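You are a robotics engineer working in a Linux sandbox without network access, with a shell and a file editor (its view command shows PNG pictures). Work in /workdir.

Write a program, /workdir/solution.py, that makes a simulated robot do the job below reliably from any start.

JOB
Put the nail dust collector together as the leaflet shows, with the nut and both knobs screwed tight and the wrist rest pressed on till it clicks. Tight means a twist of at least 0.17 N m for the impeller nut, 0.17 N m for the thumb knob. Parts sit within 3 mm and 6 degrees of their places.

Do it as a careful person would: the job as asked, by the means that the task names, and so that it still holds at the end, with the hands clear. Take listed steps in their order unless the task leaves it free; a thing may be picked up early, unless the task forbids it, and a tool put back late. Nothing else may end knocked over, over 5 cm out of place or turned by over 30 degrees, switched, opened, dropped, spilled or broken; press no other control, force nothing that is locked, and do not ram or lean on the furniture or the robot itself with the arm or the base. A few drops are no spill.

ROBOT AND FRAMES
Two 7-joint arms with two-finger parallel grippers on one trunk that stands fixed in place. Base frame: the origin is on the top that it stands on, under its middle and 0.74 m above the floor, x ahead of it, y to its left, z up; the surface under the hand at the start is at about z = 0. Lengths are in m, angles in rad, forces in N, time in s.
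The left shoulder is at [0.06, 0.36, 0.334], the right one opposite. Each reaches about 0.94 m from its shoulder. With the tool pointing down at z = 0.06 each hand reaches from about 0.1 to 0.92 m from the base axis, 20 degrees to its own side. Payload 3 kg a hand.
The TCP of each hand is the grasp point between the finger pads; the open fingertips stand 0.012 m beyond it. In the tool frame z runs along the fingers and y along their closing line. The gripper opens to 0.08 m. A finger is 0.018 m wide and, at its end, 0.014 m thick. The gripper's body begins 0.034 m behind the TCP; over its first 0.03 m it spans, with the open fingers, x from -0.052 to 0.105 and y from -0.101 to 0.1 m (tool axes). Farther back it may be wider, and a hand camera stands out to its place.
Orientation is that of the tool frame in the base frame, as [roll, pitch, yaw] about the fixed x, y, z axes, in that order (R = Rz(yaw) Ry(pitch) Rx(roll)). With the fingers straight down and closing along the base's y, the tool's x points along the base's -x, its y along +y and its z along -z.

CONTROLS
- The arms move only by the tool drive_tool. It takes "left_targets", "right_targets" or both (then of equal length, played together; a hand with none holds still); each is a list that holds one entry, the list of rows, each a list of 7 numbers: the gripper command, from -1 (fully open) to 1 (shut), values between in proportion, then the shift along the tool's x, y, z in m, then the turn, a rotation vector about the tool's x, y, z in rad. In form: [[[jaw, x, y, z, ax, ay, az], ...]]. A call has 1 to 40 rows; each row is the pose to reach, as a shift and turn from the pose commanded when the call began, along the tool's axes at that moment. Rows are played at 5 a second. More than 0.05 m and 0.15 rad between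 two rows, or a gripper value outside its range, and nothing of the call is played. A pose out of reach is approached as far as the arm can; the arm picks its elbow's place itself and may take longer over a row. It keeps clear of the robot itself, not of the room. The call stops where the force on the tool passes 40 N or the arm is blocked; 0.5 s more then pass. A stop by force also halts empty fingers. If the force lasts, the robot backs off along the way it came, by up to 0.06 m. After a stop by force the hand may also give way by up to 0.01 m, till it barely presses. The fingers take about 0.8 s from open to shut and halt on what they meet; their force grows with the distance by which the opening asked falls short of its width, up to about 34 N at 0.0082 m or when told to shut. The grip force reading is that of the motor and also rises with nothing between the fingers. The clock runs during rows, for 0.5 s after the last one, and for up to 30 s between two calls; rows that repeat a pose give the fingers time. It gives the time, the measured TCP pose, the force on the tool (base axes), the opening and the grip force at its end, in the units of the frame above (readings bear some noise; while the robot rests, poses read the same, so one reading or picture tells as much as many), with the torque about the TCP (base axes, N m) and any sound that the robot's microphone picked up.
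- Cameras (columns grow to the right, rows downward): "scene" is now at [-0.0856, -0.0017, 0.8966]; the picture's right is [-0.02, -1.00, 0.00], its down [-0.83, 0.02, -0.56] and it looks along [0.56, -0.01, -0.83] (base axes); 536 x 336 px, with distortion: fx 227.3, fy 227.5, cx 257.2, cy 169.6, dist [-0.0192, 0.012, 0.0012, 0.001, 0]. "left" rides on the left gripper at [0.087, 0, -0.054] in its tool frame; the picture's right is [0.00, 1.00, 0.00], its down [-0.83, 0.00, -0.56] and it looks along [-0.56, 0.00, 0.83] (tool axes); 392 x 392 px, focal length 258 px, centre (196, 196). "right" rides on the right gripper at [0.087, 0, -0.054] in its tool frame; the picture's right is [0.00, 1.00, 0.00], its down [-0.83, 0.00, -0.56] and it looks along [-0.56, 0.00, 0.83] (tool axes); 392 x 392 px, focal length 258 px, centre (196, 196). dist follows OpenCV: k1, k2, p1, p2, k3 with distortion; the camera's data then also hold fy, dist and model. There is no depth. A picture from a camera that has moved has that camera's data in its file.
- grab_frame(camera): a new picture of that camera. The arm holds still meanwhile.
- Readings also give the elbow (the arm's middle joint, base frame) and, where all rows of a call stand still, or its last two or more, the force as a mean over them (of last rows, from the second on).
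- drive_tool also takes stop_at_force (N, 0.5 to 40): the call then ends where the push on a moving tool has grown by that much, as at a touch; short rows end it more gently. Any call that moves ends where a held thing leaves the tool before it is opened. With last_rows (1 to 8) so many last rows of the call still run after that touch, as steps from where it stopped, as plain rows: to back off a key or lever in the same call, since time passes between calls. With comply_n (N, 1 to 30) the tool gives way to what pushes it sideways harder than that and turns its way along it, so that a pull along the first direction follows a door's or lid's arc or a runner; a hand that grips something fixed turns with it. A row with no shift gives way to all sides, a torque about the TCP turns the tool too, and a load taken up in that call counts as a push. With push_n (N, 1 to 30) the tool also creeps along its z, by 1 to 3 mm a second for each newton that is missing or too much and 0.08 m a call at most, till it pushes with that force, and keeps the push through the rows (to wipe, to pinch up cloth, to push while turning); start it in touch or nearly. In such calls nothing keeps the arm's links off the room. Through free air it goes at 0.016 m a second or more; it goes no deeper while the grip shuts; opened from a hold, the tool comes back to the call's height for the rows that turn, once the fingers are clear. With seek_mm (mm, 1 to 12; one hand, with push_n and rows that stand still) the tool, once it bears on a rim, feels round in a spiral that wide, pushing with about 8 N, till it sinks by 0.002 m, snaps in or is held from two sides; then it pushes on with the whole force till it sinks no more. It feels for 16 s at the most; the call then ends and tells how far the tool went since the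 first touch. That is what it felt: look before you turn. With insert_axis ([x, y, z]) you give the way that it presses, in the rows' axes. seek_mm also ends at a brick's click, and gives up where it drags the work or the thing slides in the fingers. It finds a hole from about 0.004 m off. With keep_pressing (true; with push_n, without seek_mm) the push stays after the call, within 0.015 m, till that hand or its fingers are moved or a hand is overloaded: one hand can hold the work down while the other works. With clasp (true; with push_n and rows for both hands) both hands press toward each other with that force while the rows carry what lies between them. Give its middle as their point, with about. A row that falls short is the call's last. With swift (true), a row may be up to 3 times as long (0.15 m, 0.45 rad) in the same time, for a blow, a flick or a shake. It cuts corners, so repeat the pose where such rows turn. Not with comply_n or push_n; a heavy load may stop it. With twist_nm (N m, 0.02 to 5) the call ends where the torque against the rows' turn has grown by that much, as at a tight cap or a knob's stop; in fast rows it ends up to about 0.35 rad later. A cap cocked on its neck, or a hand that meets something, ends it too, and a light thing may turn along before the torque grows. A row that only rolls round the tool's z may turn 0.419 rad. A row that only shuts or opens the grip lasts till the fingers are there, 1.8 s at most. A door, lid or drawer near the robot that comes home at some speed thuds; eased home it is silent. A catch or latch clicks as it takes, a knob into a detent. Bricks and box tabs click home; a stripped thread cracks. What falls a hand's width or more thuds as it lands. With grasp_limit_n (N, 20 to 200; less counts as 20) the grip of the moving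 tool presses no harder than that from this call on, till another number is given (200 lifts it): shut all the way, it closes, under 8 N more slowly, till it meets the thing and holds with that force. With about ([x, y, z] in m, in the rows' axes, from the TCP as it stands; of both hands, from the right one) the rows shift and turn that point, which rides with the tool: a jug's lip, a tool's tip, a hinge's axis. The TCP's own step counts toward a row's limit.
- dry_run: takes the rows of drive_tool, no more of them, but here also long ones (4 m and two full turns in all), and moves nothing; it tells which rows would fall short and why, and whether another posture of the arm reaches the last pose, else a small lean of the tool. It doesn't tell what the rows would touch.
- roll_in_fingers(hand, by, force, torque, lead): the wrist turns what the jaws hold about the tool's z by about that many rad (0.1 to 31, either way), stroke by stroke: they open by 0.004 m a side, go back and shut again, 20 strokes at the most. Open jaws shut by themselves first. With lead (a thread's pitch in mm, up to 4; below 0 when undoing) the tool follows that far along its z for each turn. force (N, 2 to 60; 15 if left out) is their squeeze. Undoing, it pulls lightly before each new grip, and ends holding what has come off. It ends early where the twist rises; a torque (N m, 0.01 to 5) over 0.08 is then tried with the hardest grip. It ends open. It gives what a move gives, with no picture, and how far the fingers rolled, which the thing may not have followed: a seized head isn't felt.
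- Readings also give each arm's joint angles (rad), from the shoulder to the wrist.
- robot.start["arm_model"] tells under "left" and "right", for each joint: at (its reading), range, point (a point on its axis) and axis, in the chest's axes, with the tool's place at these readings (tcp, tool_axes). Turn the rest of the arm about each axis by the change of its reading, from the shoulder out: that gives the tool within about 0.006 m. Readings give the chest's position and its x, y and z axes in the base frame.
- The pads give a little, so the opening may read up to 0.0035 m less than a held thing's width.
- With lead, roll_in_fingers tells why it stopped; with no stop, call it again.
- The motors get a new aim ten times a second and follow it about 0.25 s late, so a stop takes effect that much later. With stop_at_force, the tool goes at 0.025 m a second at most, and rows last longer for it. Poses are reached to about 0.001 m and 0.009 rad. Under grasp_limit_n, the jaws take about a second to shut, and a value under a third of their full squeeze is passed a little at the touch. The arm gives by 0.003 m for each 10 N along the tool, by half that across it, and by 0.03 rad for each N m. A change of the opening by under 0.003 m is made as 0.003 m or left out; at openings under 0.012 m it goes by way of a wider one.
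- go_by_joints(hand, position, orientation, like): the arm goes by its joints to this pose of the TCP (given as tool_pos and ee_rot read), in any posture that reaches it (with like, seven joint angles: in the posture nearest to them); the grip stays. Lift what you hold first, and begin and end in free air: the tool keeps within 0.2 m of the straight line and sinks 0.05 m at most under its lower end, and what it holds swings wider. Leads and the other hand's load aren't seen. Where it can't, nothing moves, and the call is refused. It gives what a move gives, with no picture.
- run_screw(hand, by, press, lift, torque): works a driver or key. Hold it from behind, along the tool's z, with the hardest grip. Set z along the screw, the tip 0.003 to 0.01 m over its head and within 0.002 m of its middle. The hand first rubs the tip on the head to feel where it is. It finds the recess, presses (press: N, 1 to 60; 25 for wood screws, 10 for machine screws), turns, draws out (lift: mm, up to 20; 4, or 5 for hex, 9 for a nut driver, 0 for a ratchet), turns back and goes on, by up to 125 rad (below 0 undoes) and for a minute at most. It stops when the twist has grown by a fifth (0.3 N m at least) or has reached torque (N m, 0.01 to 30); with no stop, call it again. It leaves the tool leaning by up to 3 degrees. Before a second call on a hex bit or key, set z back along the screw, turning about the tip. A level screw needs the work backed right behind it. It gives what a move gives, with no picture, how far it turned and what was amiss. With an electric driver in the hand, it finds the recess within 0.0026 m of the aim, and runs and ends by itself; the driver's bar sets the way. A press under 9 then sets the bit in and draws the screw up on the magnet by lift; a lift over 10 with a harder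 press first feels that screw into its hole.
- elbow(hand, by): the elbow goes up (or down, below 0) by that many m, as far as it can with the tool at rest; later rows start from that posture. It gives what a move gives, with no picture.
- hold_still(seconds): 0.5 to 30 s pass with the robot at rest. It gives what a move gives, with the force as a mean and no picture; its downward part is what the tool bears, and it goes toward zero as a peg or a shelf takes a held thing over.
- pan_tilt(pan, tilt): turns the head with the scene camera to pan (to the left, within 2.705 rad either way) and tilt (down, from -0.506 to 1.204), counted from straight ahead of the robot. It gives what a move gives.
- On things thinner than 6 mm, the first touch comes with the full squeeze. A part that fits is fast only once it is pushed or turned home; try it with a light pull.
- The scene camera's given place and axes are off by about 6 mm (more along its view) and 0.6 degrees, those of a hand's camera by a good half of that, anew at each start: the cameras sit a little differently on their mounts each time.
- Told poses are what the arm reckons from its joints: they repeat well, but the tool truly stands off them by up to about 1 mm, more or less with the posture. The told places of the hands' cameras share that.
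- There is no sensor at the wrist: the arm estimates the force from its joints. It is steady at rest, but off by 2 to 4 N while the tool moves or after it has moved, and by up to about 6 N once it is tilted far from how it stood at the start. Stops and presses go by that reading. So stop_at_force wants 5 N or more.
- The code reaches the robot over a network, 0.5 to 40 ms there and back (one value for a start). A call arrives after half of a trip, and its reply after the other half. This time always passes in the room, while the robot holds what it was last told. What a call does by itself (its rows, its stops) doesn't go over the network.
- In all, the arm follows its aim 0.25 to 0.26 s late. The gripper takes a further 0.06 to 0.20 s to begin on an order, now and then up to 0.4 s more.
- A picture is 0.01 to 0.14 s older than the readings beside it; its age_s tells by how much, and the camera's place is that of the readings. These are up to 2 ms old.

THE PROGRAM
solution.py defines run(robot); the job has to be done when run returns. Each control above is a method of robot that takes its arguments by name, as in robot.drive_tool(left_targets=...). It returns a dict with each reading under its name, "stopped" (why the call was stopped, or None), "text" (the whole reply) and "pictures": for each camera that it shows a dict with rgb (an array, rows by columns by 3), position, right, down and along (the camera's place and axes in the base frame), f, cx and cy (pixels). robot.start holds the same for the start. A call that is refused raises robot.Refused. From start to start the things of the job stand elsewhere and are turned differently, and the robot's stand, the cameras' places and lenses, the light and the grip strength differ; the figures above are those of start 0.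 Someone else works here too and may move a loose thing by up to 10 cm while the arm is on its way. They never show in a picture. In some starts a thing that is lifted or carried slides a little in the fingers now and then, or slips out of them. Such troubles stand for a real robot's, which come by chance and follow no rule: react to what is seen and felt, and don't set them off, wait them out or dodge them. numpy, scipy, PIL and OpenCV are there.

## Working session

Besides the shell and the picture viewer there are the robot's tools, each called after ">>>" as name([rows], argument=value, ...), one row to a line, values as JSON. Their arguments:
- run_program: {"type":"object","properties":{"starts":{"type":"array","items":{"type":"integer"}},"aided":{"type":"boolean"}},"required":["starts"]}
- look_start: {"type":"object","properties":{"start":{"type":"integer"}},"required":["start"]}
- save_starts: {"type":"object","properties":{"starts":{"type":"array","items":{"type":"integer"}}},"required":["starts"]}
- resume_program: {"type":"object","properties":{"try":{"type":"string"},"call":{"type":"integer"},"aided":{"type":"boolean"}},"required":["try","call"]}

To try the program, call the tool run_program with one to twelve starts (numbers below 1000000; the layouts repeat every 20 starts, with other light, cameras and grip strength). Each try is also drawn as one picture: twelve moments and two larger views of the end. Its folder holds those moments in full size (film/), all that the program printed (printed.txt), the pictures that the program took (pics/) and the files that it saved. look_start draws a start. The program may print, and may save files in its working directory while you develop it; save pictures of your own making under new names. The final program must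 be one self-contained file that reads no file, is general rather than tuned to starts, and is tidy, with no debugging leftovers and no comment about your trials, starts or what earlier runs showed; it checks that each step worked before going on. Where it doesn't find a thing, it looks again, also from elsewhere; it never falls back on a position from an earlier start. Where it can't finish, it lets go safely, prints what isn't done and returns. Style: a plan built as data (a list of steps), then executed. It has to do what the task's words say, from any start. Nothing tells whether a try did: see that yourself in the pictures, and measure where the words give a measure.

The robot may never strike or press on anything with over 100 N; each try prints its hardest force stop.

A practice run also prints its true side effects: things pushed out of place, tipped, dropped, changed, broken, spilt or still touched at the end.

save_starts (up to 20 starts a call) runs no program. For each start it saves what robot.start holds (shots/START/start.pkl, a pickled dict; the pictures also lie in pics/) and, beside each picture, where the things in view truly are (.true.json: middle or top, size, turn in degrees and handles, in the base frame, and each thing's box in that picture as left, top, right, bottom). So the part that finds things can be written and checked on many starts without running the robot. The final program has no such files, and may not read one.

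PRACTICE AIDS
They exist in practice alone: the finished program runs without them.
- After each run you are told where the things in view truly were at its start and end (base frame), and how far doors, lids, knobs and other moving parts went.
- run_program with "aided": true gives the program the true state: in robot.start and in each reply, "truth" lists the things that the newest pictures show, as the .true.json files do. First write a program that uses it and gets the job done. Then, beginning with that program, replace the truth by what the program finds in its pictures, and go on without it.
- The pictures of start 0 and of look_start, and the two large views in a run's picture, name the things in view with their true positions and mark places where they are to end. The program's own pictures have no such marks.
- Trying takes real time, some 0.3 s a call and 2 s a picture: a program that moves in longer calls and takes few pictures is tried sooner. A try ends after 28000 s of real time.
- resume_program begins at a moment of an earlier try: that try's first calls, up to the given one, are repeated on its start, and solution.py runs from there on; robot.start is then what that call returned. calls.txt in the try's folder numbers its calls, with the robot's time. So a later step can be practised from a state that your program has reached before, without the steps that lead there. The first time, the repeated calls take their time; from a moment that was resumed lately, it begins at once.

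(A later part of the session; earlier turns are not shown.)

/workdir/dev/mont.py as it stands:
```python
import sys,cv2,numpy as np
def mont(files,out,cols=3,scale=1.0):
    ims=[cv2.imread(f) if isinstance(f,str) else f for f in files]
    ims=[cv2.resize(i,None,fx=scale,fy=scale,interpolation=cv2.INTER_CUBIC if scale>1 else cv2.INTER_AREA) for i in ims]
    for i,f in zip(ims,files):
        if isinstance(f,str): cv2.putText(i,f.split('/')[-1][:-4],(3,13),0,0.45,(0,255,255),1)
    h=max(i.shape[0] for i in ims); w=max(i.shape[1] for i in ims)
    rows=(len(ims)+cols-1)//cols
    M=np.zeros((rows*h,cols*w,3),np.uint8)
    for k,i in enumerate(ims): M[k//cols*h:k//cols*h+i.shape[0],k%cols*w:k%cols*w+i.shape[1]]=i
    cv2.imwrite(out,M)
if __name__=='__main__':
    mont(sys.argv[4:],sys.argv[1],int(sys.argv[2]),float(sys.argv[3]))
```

View /workdir/pics/a.png

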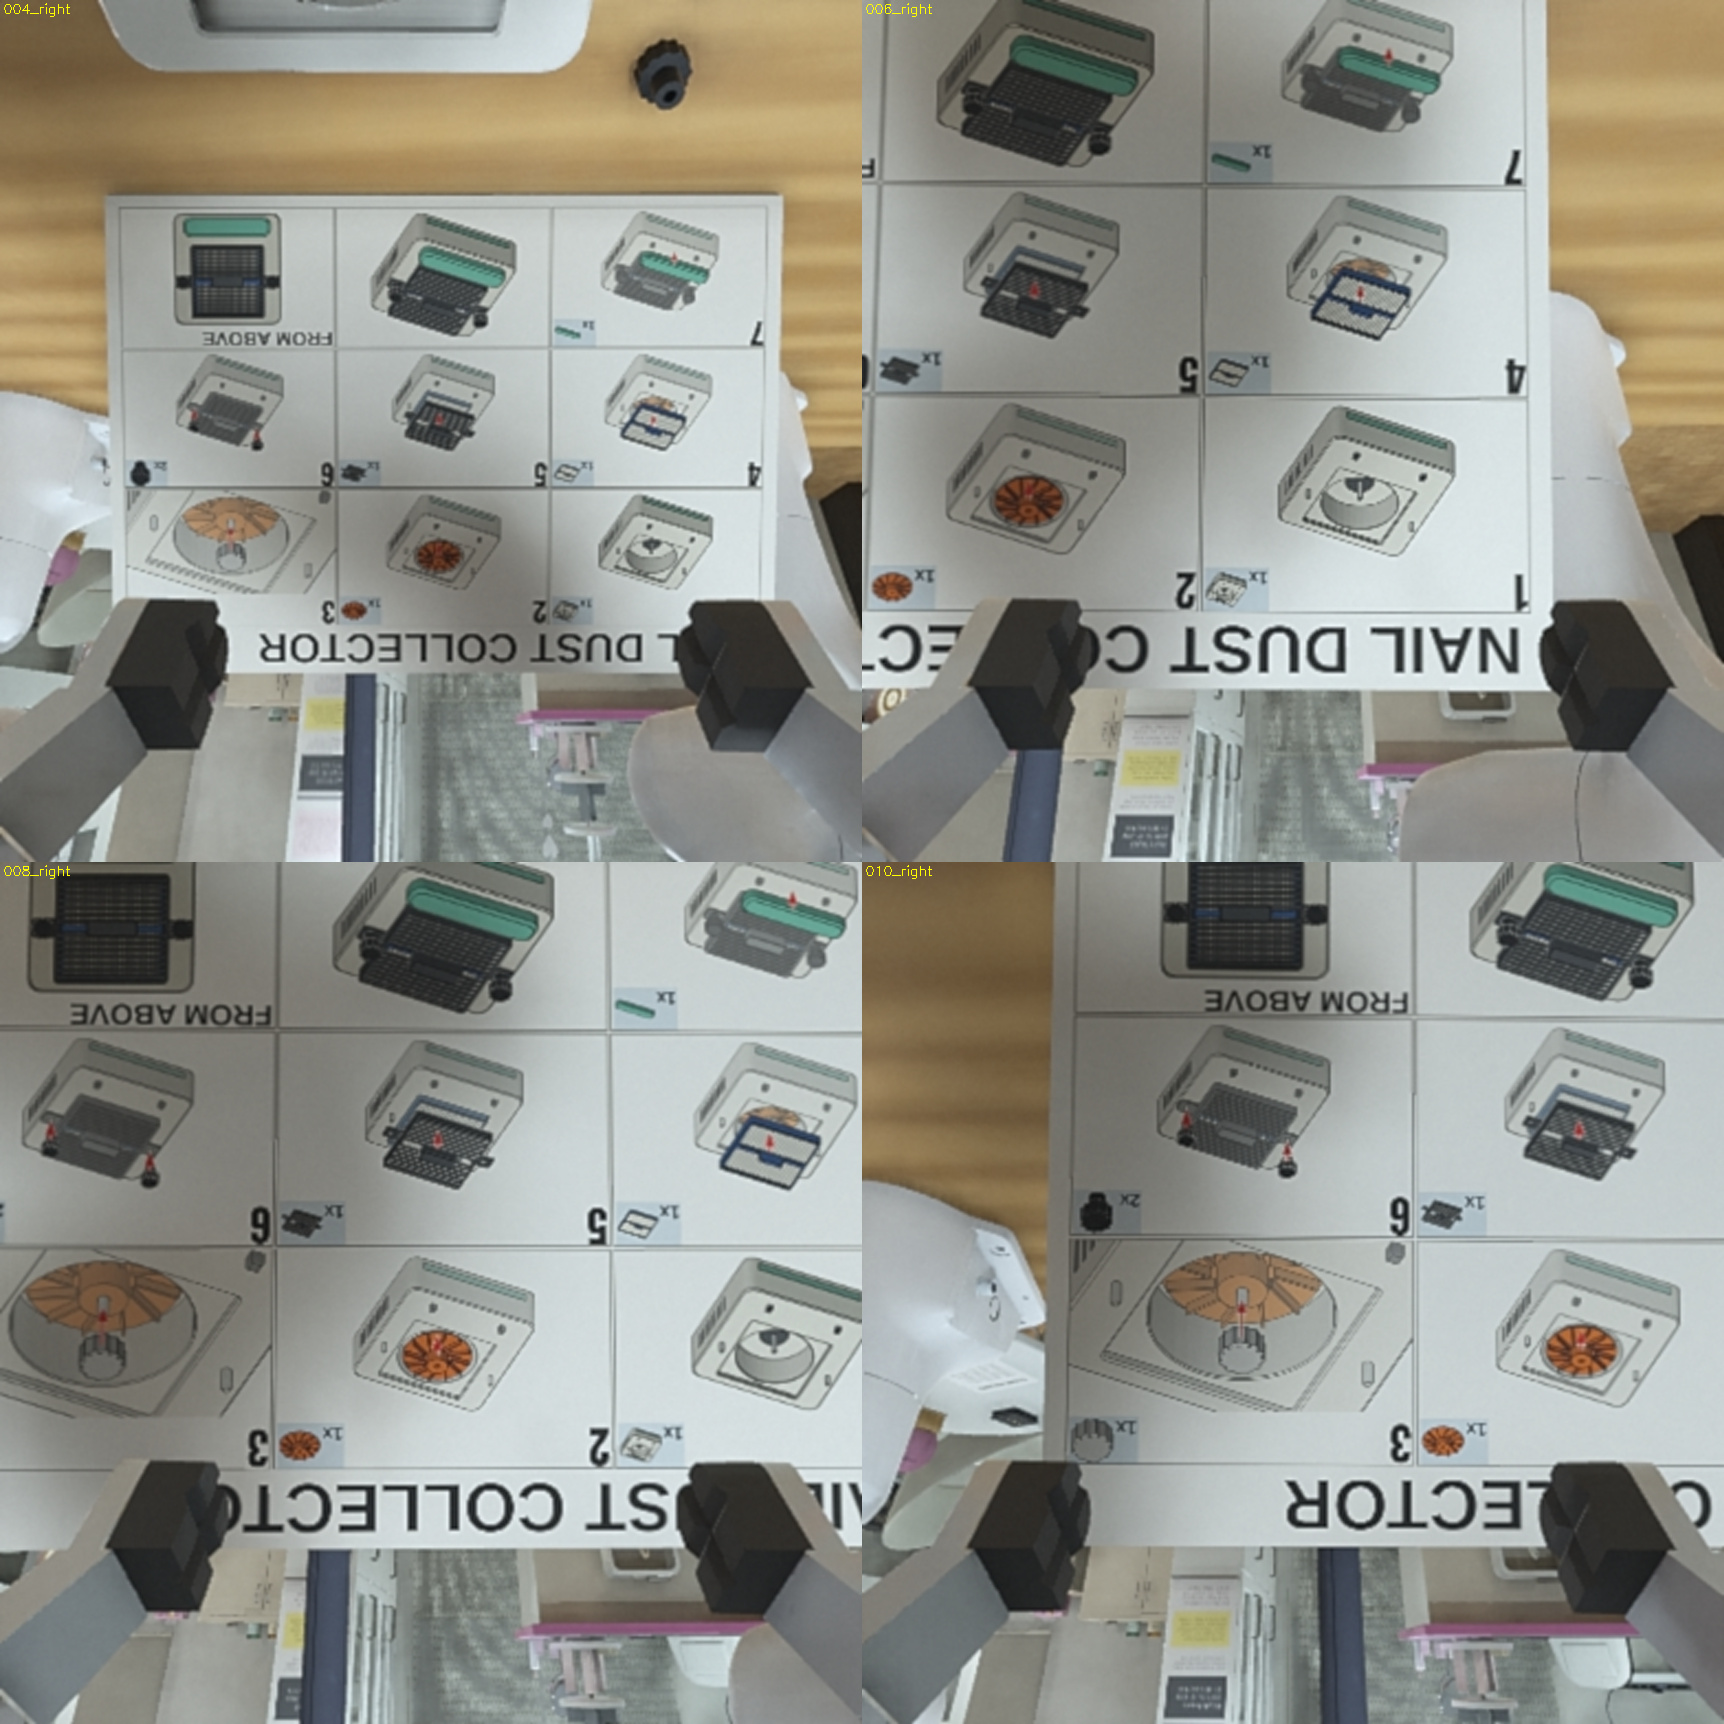

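View /workdir/pics/b.png

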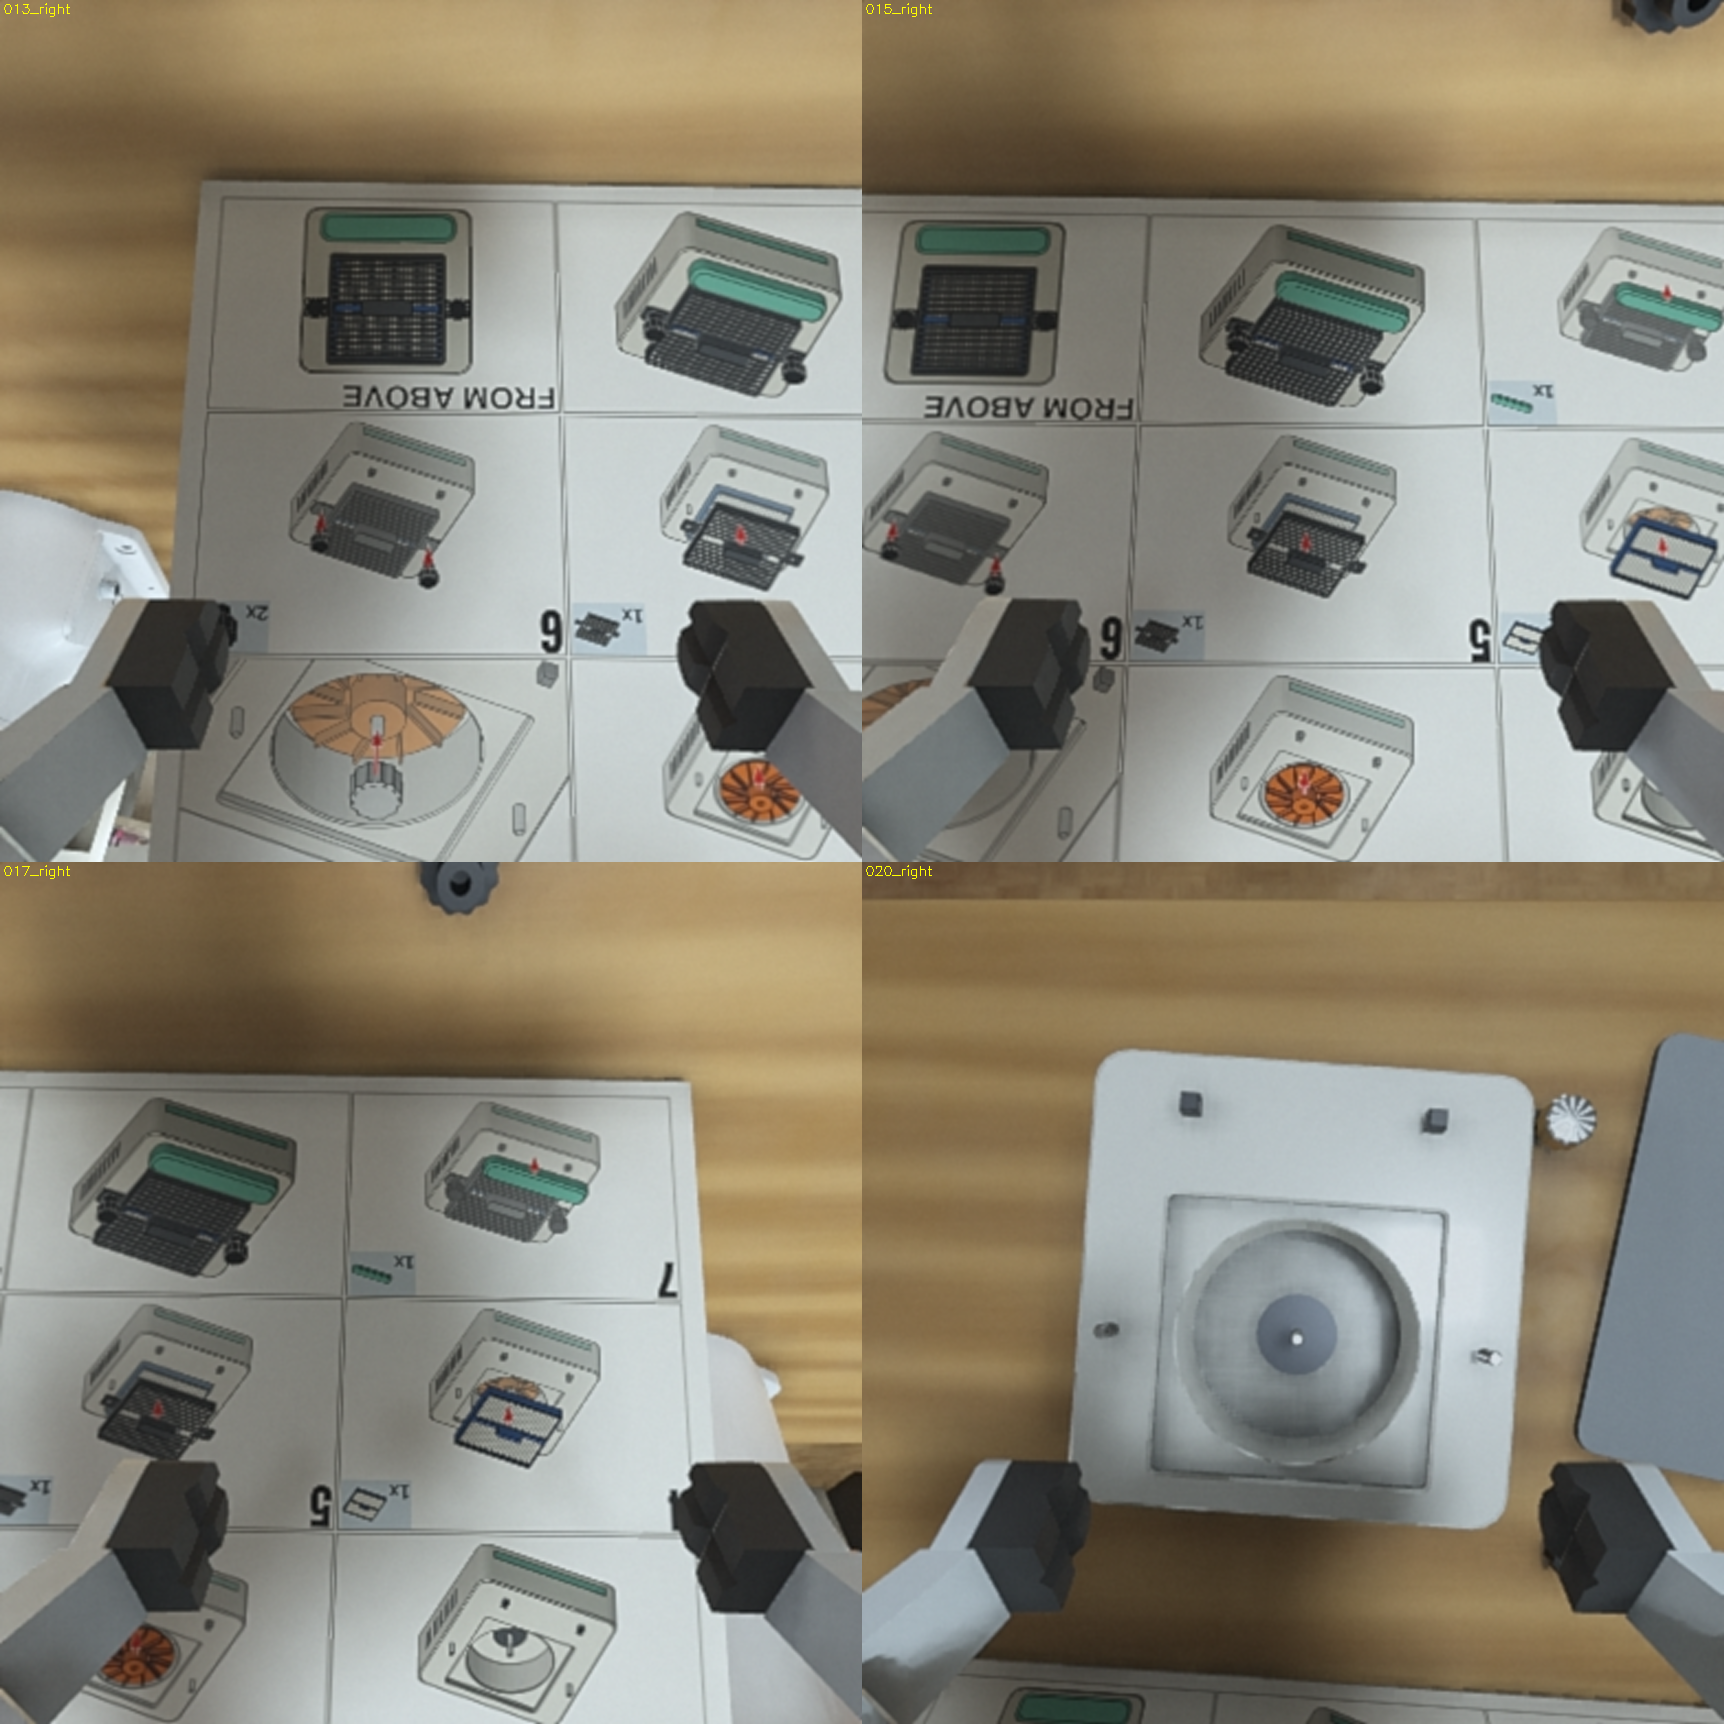

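```bash
cd /workdir && python3 -c "
import json
for s in (12,):
  for c in ('right','left'):
    d=json.load(open(f'shots/{s}/pics/000_{c}.true.json'))
    for t in d['things']:
        print('   %-24s'%t['name'],t['centre'],t['size'],t['yaw'],t['tilt'],t['foot_top_z'])
import pickle
for s in range(20):
    d=pickle.load(open(f'shots/{s}/start.pkl','rb'))
    print(s,d['left_tool_pos'],d['left_ee_rot'],d['right_tool_pos'],d['right_ee_rot'],d['pictures']['scene']['position'],d['head pan, tilt'] if 'head pan, tilt' in d else None,d['pictures']['scene']['f'],d['pictures']['right']['f'],d['pictures']['left']['f'],d['chest position'], d['pictures']['right'].get('dist'))
"
cat > solution.py <<'EOF'
import numpy as np
from scipy.spatial.transform import Rotation as Rot
CAM_P=np.array([0.087,0,-0.054])
CAM_R=np.array([[0,1,0],[-0.8268,0,-0.5625],[-0.5625,0,0.8268]]).T
def cam_pose(eye,at,down):
    eye=np.array(eye,float); a=np.array(at)-eye; a/=np.linalg.norm(a)
    d=np.array(down,float); d-=a*(d@a); d/=np.linalg.norm(d)
    Rc=np.column_stack([np.cross(d,a),d,a])
    R=Rot.from_matrix(Rc@CAM_R.T).as_matrix()
    return eye-R@CAM_P,R
def run(robot):
    def look(hand,at,az,el,dist):
        # camera stands at azimuth az from the target, elevation el
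        az,el=np.radians([az,el])
        u=np.array([np.cos(az)*np.cos(el),np.sin(az)*np.cos(el),np.sin(el)])
        eye=np.array(at)+dist*u
        down=-np.array([np.cos(az),np.sin(az),0])+np.array([0,0,1])
        p,R=cam_pose(eye,at,down)
        try:
            r=robot.go_by_joints(hand=hand,position=list(p+[0,0,0.09]),orientation=list(Rot.from_matrix(R).as_euler('xyz')))
            r=robot.drive_tool(**{hand+'_targets':[[[-1,*(R.T@[0,0,-0.03*i]),0,0,0] for i in (1,2,3,3)]]})
            r=robot.grab_frame(camera=hand)
            print(at,az,el,dist,r[hand+'_tool_pos'],r[hand+'_joint angles'])
            r=robot.drive_tool(**{hand+'_targets':[[[-1,*(R.T@[0,0,0.04*i]),0,0,0] for i in (1,2,3)]]})
        except robot.Refused as e:
            print('refused',e)
    r=robot.drive_tool(left_targets=[[[-1,0.02*i,0.04*i,0,0,0,0] for i in range(1,8)]])
    H=(0.515,-0.076,0.06)
    look('right',H,0,90,0.16)
    look('right',H,0,60,0.16)
    look('right',H,-90,60,0.16)
    look('right',H,90,60,0.16)
    look('right',(0.605,-0.13,0.08),-90,45,0.12)
    look('right',(0.51,-0.155,0.08),0,45,0.12)
    I=(0.518,-0.349,0.02)
    look('right',I,0,90,0.125)
    look('right',I,0,40,0.125)
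    look('right',(0.62,-0.211,0.008),-60,45,0.125)
    look('right',(0.401,-0.216,0.014),-60,45,0.125)
    look('right',(0.427,-0.367,0.02),-20,35,0.125)
    look('right',(0.621,-0.418,0.02),17,90,0.14)
    look('right',(0.621,-0.418,0.02),17,35,0.14)
    look('left',(0.454,0.323,0.02),40,90,0.15)
    look('left',(0.454,0.323,0.02),40,35,0.15)
    look('left',(0.454,0.323,0.02),130,35,0.15)
    look('left',(0.637,0.274,0.02),0,90,0.16)
    look('left',(0.637,0.274,0.02),0,35,0.16)
    look('left',(0.637,0.274,0.02),90,35,0.16)
EOF
```

```text
   collector housing        [0.455, 0.004, 0.038] [0.184, 0.19, 0.075] 88.0 0 [0.0, 0.075]
   fan impeller             [0.378, -0.171, 0.016] [0.092, 0.092, 0.02] 77.0 0 [0.006, 0.026]
   pleated filter           [0.425, 0.307, 0.021] [0.114, 0.114, 0.029] 92.0 0 [0.006, 0.035]
   top grille               [0.576, 0.312, 0.021] [0.178, 0.127, 0.03] 92.0 0 [0.006, 0.036]
   thumb knob               [0.495, -0.229, 0.02] [0.025, 0.025, 0.027] -97.0 0 [0.006, 0.033]
   thumb knob               [0.567, -0.102, 0.012] [0.025, 0.025, 0.027] -43.0 90 [-0.003, 0.027]
   wrist rest               [0.556, -0.298, 0.017] [0.15, 0.034, 0.022] -77.0 0 [0.006, 0.028]
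   filter board             [0.503, 0.31, 0.003] [0.2, 0.29, 0.006] 92.0 0 [0.0, 0.006]
   impeller board           [0.467, -0.24, 0.003] [0.2, 0.22, 0.006] 78.0 0 [0.0, 0.006]
   dust collector leaflet   [0.209, 0.037, 0.133] [0.42, 0.193, 0.265] 90.0 0 [0.0, 0.265]
   collector housing        [0.455, 0.004, 0.038] [0.184, 0.19, 0.075] 88.0 0 [0.0, 0.075]
   fan impeller             [0.378, -0.171, 0.016] [0.092, 0.092, 0.02] 77.0 0 [0.006, 0.026]
   pleated filter           [0.425, 0.307, 0.021] [0.114, 0.114, 0.029] 92.0 0 [0.006, 0.035]
   top grille               [0.576, 0.312, 0.021] [0.178, 0.127, 0.03] 92.0 0 [0.006, 0.036]
   thumb knob               [0.495, -0.229, 0.02] [0.025, 0.025, 0.027] -97.0 0 [0.006, 0.033]
   thumb knob               [0.567, -0.102, 0.012] [0.025, 0.025, 0.027] -43.0 90 [-0.003, 0.027]
   wrist rest               [0.556, -0.298, 0.017] [0.15, 0.034, 0.022] -77.0 0 [0.006, 0.028]
   filter board             [0.503, 0.31, 0.003] [0.2, 0.29, 0.006] 92.0 0 [0.0, 0.006]
   impeller board           [0.467, -0.24, 0.003] [0.2, 0.22, 0.006] 78.0 0 [0.0, 0.006]
   dust collector leaflet   [0.209, 0.037, 0.133] [0.42, 0.193, 0.265] 90.0 0 [0.0, 0.265]
0 [0.5745, 0.0835, 0.3447] [-3.141, 0.0, -3.141] [0.4799, -0.2586, 0.3382] [3.142, 0.0, -3.14] [-0.0856 -0.0017  0.8966] [-0.023, 0.976] 227.3 257.7 257.7 [-0.0001, -0.0002, 0.3341] None
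1 [0.5716, 0.1021, 0.2811] [-3.141, 0.0, 3.141] [0.4609, -0.3139, 0.3366] [-3.141, 0.002, 3.142] [-0.0833  0.0025  0.8992] [0.033, 0.941] 265.2 257.7 257.7 [0.0001, -0.0, 0.3339] None
2 [0.6421, 0.1618, 0.3291] [3.142, 0.002, 3.14] [0.5133, -0.2589, 0.3578] [-3.14, 0.0, -3.138] [-0.0858  0.0094  0.897 ] [0.126, 0.97] 243.9 257.7 257.7 [0.0, 0.0002, 0.3341] None
3 [0.6665, 0.1126, 0.2659] [-3.142, 0.0, -3.14] [0.5166, -0.4124, 0.3318] [-3.14, 0.002, -3.138] [-0.0868 -0.0114  0.8962] [-0.154, 0.983] 251.4 257.7 257.7 [0.0001, -0.0002, 0.3341] None
4 [0.5534, 0.1714, 0.2849] [3.142, 0.0, -3.141] [0.5418, -0.293, 0.2999] [-3.142, 0.0, 3.14] [-0.0873  0.001   0.8946] [0.014, 1.002] 226.2 257.7 257.7 [0.0, 0.0, 0.3338] None
5 [0.598, 0.1886, 0.2604] [-3.141, 0.0, -3.141] [0.5234, -0.3034, 0.3228] [-3.142, 0.0, 3.142] [-0.0853 -0.0049  0.897 ] [-0.066, 0.97] 216.0 257.7 257.7 [0.0, 0.0001, 0.334] None
6 [0.5552, 0.0708, 0.3005] [3.141, 0.0, -3.141] [0.6945, -0.3602, 0.3005] [-3.142, 0.0, 3.142] [-0.0841 -0.0036  0.8984] [-0.047, 0.953] 270.9 257.7 257.7 [0.0001, -0.0001, 0.3339] None
7 [0.6701, 0.1332, 0.2628] [-3.142, 0.0, 3.142] [0.431, -0.3263, 0.3391] [3.14, 0.001, 3.141] [0.9399 1.1511 0.761 ] None 448.4 257.7 257.7 [0.0, 0.0002, 0.3341] None
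8 [0.6091, 0.2091, 0.2712] [-3.142, 0.0, 3.141] [0.5715, -0.3503, 0.2882] [3.141, -0.002, -3.14] [-0.0898  0.0039  0.8922] [0.056, 1.037] 222.6 257.7 257.7 [-0.0001, 0.0001, 0.3342] None
9 [0.5231, 0.2132, 0.3334] [-3.142, 0.0, -3.14] [0.5244, -0.2423, 0.2847] [3.142, 0.0, -3.14] [-0.0872  0.0075  0.8952] [0.103, 0.995] 209.5 257.7 257.7 [0.0002, 0.0, 0.3339] None
10 [0.5103, 0.2322, 0.2821] [-3.141, 0.003, -3.14] [0.5898, -0.2576, 0.2963] [3.142, 0.002, -3.142] [-0.09   -0.0032  0.892 ] [-0.045, 1.04] 222.0 257.7 257.7 [0.0001, -0.0, 0.334] None
11 [0.5737, 0.175, 0.3264] [-3.141, 0.0, -3.14] [0.5724, -0.2793, 0.3494] [3.141, 0.0, 3.141] [-0.0874 -0.0038  0.8947] [-0.052, 1.002] 247.5 257.7 257.7 [-0.0, 0.0, 0.3339] None
12 [0.5175, 0.177, 0.3125] [-3.141, 0.001, 3.142] [0.5845, -0.1934, 0.3462] [-3.141, -0.002, -3.14] [0.902  1.2132 0.6913] None 448.4 257.7 257.7 [-0.0001, -0.0001, 0.3339] None
13 [0.5788, 0.0643, 0.3397] [3.142, 0.0, -3.14] [0.5046, -0.4432, 0.2647] [-3.141, 0.0, -3.141] [-0.0859 -0.0076  0.8967] [-0.103, 0.976] 264.1 257.7 257.7 [0.0, -0.0, 0.3341] None
14 [0.5878, 0.1592, 0.3638] [3.142, 0.0, 3.141] [0.4558, -0.2402, 0.3407] [3.142, -0.002, 3.142] [-8.280e-02 -3.000e-04  8.999e-01] [-0.003, 0.932] 250.6 257.7 257.7 [0.0001, -0.0, 0.3339] None
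15 [0.5708, 0.043, 0.295] [3.14, 0.002, -3.14] [0.4059, -0.3705, 0.3059] [-3.14, 0.0, 3.14] [-0.0861 -0.0202  0.8991] [-0.267, 0.942] 283.6 257.7 257.7 [-0.0002, -0.0, 0.3339] None
16 [0.5422, 0.1763, 0.3466] [3.142, 0.0, 3.142] [0.5736, -0.3069, 0.2722] [3.141, 0.0, 3.141] [1.095  0.6819 0.651 ] None 273.9 257.7 257.7 [0.0001, 0.0, 0.334] None
17 [0.5475, 0.1719, 0.3585] [-3.142, 0.0, 3.141] [0.4694, -0.3257, 0.3238] [-3.14, 0.002, 3.14] [-0.0876 -0.0039  0.8945] [-0.054, 1.005] 259.4 257.7 257.7 [0.0, -0.0003, 0.334] None
18 [0.6624, 0.1434, 0.3313] [-3.138, 0.0, -3.14] [0.5046, -0.4195, 0.2878] [3.142, 0.0, -3.14] [1.141  0.9247 0.781 ] None 448.4 257.7 257.7 [-0.0001, 0.0, 0.3341] None
19 [0.5351, 0.1107, 0.3024] [3.141, 0.0, -3.141] [0.5016, -0.361, 0.3107] [-3.141, 0.0, -3.142] [1.1656 0.965  0.6991] None 437.3 257.7 257.7 [-0.0, 0.0001, 0.3339] None
```

>>> run_program(starts=[0])

```text
start 0: the program crashed; ended at 6 s after 4 calls; force stops 0; side effects: none; picture: runs/004_start0/film.png
truly, at the start (base frame, m): collector housing middle [0.535, -0.077, 0.038], turned 86.0 degrees; fan impeller middle [0.518, -0.349, 0.016], turned -97.0 degrees; pleated filter middle [0.454, 0.323, 0.021], turned -50.0 degrees; top grille middle [0.637, 0.274, 0.021], turned 89.0 degrees; impeller nut middle [0.62, -0.211, 0.008], turned -149.0 degrees; thumb knob middle [0.401, -0.216, 0.014], turned -3.0 degrees; thumb knob middle [0.427, -0.367, 0.02], turned -9.0 degrees; wrist rest middle [0.621, -0.418, 0.017], turned -73.0 degrees; impeller board middle [0.541, -0.337, 0.003], turned 78.0 degrees; dust collector leaflet middle [0.238, -0.096, 0.133], turned 86.0 degrees; filter board middle [0.564, 0.275, 0.003], turned 89.0 degrees
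truly, at the end (base frame, m): collector housing middle [0.535, -0.077, 0.038], turned 86.0 degrees; fan impeller middle [0.518, -0.349, 0.016], turned -97.0 degrees; pleated filter middle [0.454, 0.323, 0.021], turned -50.0 degrees; top grille middle [0.637, 0.274, 0.021], turned 89.0 degrees; impeller nut middle [0.62, -0.211, 0.008], turned -149.0 degrees; thumb knob middle [0.401, -0.216, 0.014], turned -3.0 degrees; thumb knob middle [0.427, -0.367, 0.02], turned -9.0 degrees; dust collector leaflet middle [0.238, -0.096, 0.133], turned 86.0 degrees; impeller board middle [0.541, -0.337, 0.003], turned 78.0 degrees; filter board middle [0.564, 0.275, 0.003], turned 89.0 degrees
Traceback (most recent call last):
  File "solution.py", line 29, in run
    look('right',H,0,90,0.16)
    ~~~~^^^^^^^^^^^^^^^^^^^^^
  File "solution.py", line 23, in look
    print(at,az,el,dist,r[hand+'_tool_pos'],r[hand+'_joint angles'])
                        ~^^^^^^^^^^^^^^^^^^
KeyError: 'right_tool_pos'
```

```bash
cd /workdir && sed -i 's/            r=robot.grab_frame(camera=hand)/            g=robot.grab_frame(camera=hand)/' solution.py
```

```text
(no output)
```

>>> run_program(starts=[0], aided=true)

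```text
start 0: the program ran to its end; ended at 108 s after 77 calls; force stops 0; side effects: none; picture: runs/005_start0/film.png
truly, at the start (base frame, m): collector housing middle [0.535, -0.077, 0.038], turned 86.0 degrees; fan impeller middle [0.518, -0.349, 0.016], turned -97.0 degrees; pleated filter middle [0.454, 0.323, 0.021], turned -50.0 degrees; top grille middle [0.637, 0.274, 0.021], turned 89.0 degrees; impeller nut middle [0.62, -0.211, 0.008], turned -149.0 degrees; thumb knob middle [0.401, -0.216, 0.014], turned -3.0 degrees; thumb knob middle [0.427, -0.367, 0.02], turned -9.0 degrees; wrist rest middle [0.621, -0.418, 0.017], turned -73.0 degrees; impeller board middle [0.541, -0.337, 0.003], turned 78.0 degrees; dust collector leaflet middle [0.238, -0.096, 0.133], turned 86.0 degrees; filter board middle [0.564, 0.275, 0.003], turned 89.0 degrees
truly, at the end (base frame, m): collector housing middle [0.535, -0.077, 0.038], turned 86.0 degrees; fan impeller middle [0.518, -0.349, 0.016], turned -97.0 degrees; pleated filter middle [0.454, 0.323, 0.021], turned -50.0 degrees; top grille middle [0.637, 0.274, 0.021], turned 89.0 degrees; impeller nut middle [0.62, -0.211, 0.008], turned -149.0 degrees; thumb knob middle [0.401, -0.216, 0.014], turned -3.0 degrees; thumb knob middle [0.427, -0.367, 0.02], turned -9.0 degrees; wrist rest middle [0.621, -0.418, 0.017], turned -73.0 degrees; filter board middle [0.564, 0.275, 0.003], turned 89.0 degrees; impeller board middle [0.541, -0.337, 0.003], turned 78.0 degrees
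229, 2.445, -1.67, 0.265, -0.962]
(0.515, -0.076, 0.06) 0.0 1.0471975511965976 0.16 [0.5121, -0.0762, 0.1384] [0.335, 0.257, 0.22, 2.327, -0.188, 0.508, -2.431]
(0.515, -0.076, 0.06) -1.5707963267948966 1.0471975511965976 0.16 [0.5154, -0.0733, 0.1385] [0.869, 0.3, -0.293, 2.234, 0.042, 0.661, -1.016]
(0.515, -0.076, 0.06) 1.5707963267948966 1.0471975511965976 0.16 [0.5152, -0.0791, 0.1379] [1.529, 0.471, -0.97, 2.258, 0.73, 0.696, 1.599]
(0.605, -0.13, 0.08) -1.5707963267948966 0.7853981633974483 0.12 [0.6049, -0.1194, 0.1282] [0.112, 0.428, 0.281, 2.107, 0.11, 0.559, -1.299]
(0.51, -0.155, 0.08) 0.0 0.7853981633974483 0.12 [0.4989, -0.1547, 0.1282] [0.122, 0.243, 0.293, 2.327, 0.005, 0.752, -2.733]
(0.518, -0.349, 0.02) 0.0 1.5707963267948966 0.125 [0.4768, -0.3491, 0.0511] [1.307, 0.646, -0.997, 2.59, 2.613, 0.45, 1.115]
(0.518, -0.349, 0.02) 0.0 0.6981317007977318 0.125 [0.5152, -0.3491, 0.072] [-0.173, 0.349, 0.185, 2.344, -0.087, 0.728, -3.058]
(0.62, -0.211, 0.008) -1.0471975511965976 0.7853981633974483 0.125 [0.6164, -0.205, 0.0595] [0.304, 0.555, -0.058, 2.049, 0.374, 0.623, -2.157]
(0.401, -0.216, 0.014) -1.0471975511965976 0.7853981633974483 0.125 [0.3968, -0.2097, 0.0652] [0.26, 0.157, 0.18, 2.758, 0.59, 0.293, -2.227]
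(0.427, -0.367, 0.02) -0.3490658503988659 0.6108652381980153 0.125 [0.4287, -0.3678, 0.0717] [0.077, 0.208, -0.12, 2.576, 0.195, 0.721, -3.009]
(0.621, -0.418, 0.02) 0.29670597283903605 1.5707963267948966 0.14 [0.5815, -0.4303, 0.0664] [-0.541, 0.56, 0.175, 2.471, -0.702, -0.449, -3.133]
(0.621, -0.418, 0.02) 0.29670597283903605 0.6108652381980153 0.14 [0.6344, -0.4132, 0.0804] [-0.744, 0.827, 0.794, 1.773, -0.716, 1.236, -3.06]
(0.454, 0.323, 0.02) 0.6981317007977318 1.5707963267948966 0.15 [0.4221, 0.2968, 0.0765] [0.382, 0.119, -0.164, 2.747, -1.803, 0.456, -0.483]
(0.454, 0.323, 0.02) 0.6981317007977318 0.6108652381980153 0.15 [0.4707, 0.3372, 0.0861] [-0.061, 0.229, 0.052, 2.485, 0.319, 0.737, -2.724]
(0.454, 0.323, 0.02) 2.2689280275926285 0.6108652381980153 0.15 [0.4399, 0.3405, 0.0858] [-0.703, 0.159, 0.84, 2.742, 1.377, 0.133, -2.117]
(0.637, 0.274, 0.02) 0.0 1.5707963267948966 0.16 [0.5949, 0.2739, 0.0861] [0.59, 0.513, -0.415, 2.525, -0.093, -0.445, -2.766]
(0.637, 0.274, 0.02) 0.0 0.6108652381980153 0.16 [0.6675, 0.2738, 0.0917] [0.002, 0.716, 0.152, 1.618, -0.059, 1.176, -2.976]
(0.637, 0.274, 0.02) 1.5707963267948966 0.6108652381980153 0.16 [0.637, 0.3045, 0.0921] [0.244, 0.494, -0.211, 2.068, 0.749, 0.712, -2.119]
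```

```bash
cd /workdir; ls runs/005_start0/pics/*.png; python3 dev/mont.py pics/a.png 3 1.6 $(ls runs/005_start0/pics/*.png | grep -v 000_ | head -6)
```

```text
runs/005_start0/pics/000_left.png
runs/005_start0/pics/000_right.png
runs/005_start0/pics/000_scene.png
runs/005_start0/pics/005_right.png
runs/005_start0/pics/009_right.png
runs/005_start0/pics/014_right.png
runs/005_start0/pics/020_right.png
runs/005_start0/pics/025_right.png
runs/005_start0/pics/030_right.png
runs/005_start0/pics/035_right.png
runs/005_start0/pics/040_right.png
runs/005_start0/pics/045_right.png
runs/005_start0/pics/049_right.png
runs/005_start0/pics/054_right.png
runs/005_start0/pics/059_right.png
runs/005_start0/pics/064_right.png
runs/005_start0/pics/069_left.png
runs/005_start0/pics/074_left.png
runs/005_start0/pics/078_left.png
runs/005_start0/pics/084_left.png
runs/005_start0/pics/089_left.png
runs/005_start0/pics/093_left.png
```

View /workdir/pics/a.png

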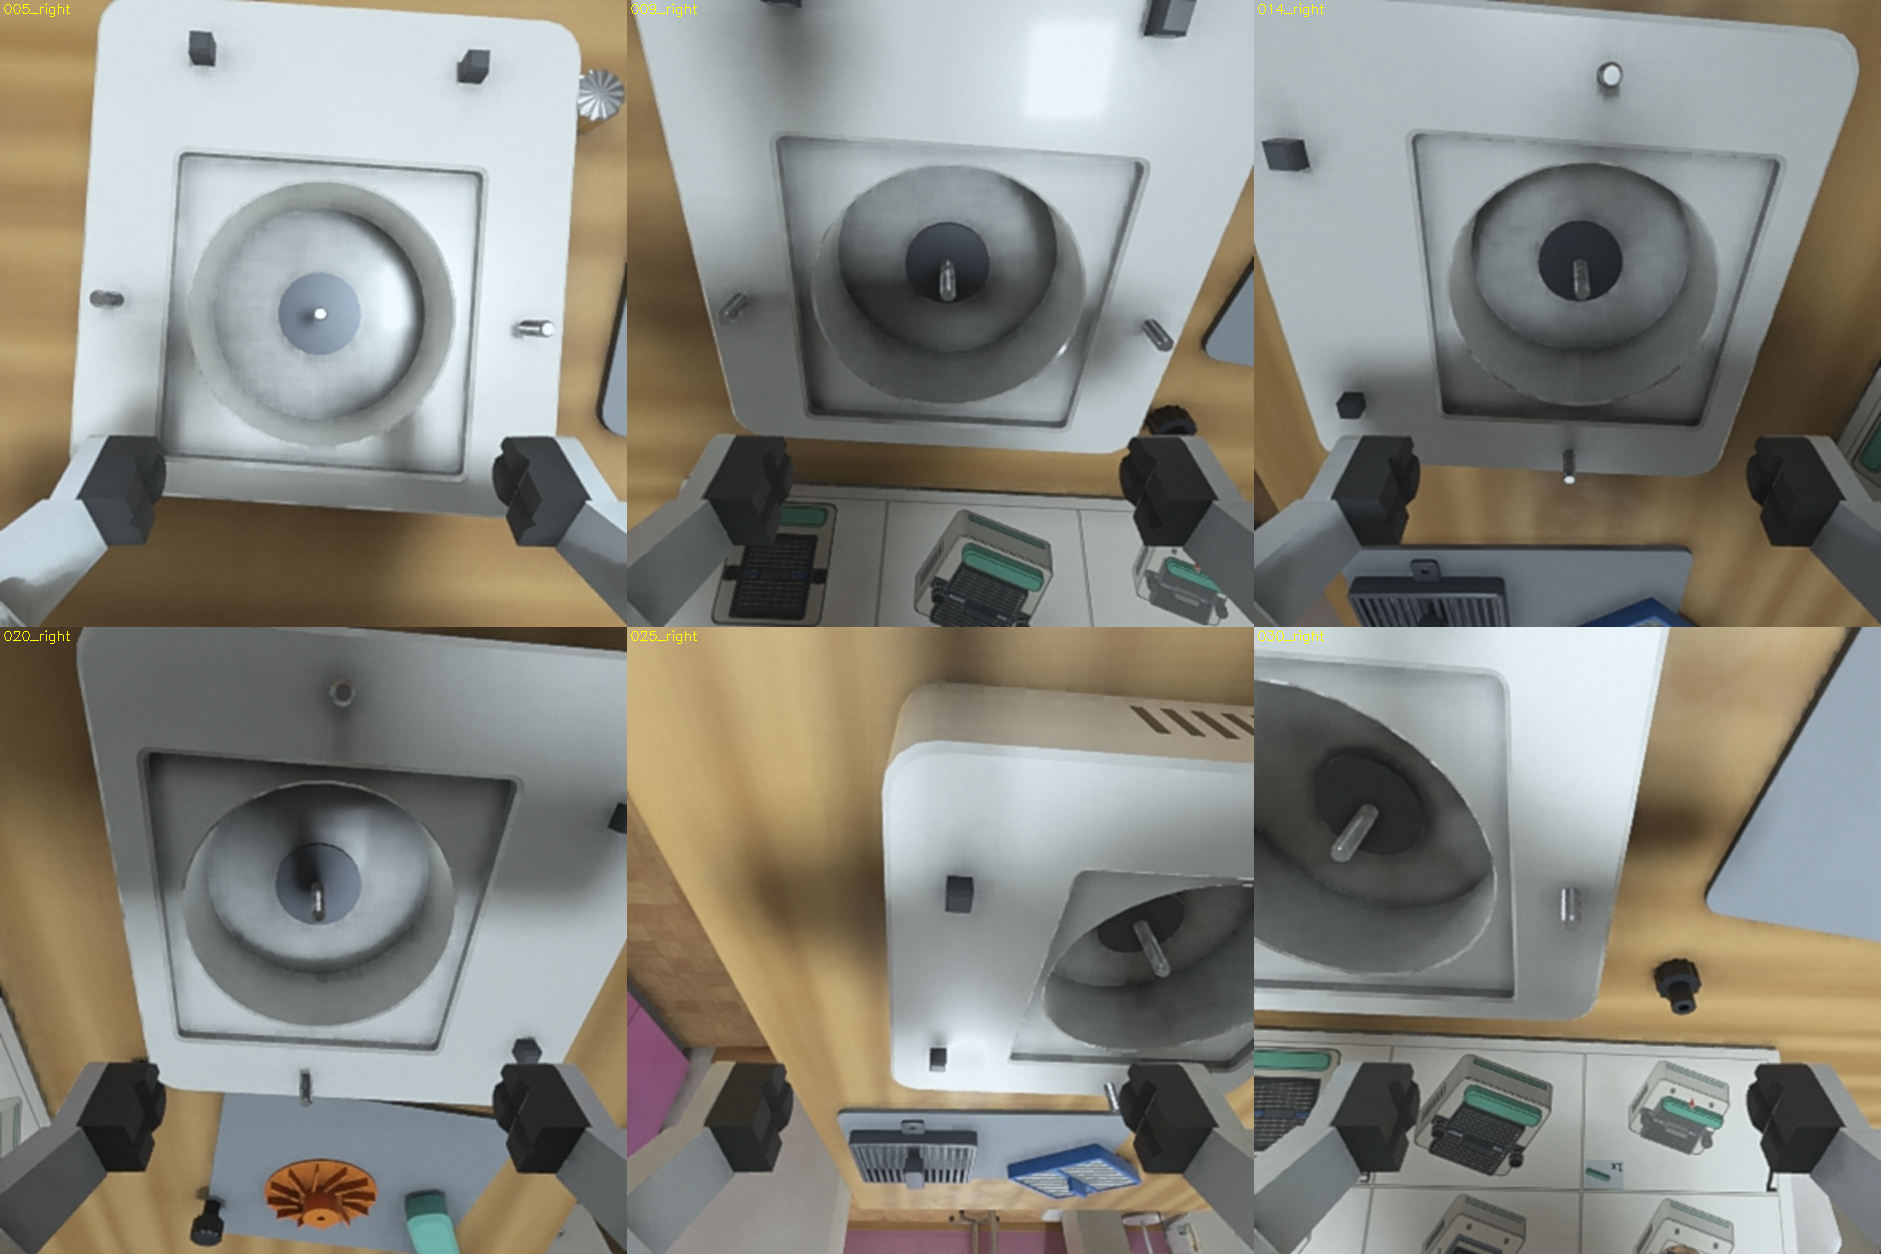

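```bash
cd /workdir && P=runs/005_start0/pics; python3 - <<'EOF'
import sys; sys.path.insert(0,'dev')
from mont import mont
import cv2
P='runs/005_start0/pics/'
ims=[cv2.imread(P+n+'_right.png')[76:316,76:316] for n in ('035','040')]+[cv2.resize(cv2.imread(P+n+'_right.png')[146:246,146:246],(240,240),interpolation=cv2.INTER_CUBIC) for n in ('045','049','054')]+[cv2.resize(cv2.imread(P+'064_right.png')[36:356,36:356],(240,240))]
mont(ims,'pics/a.png',3,2.4)
mont([P+n+'_left.png' for n in ('069','074','078','084','089','093')],'pics/b.png',3,1.6)
EOF
```

```text
(no output)
```

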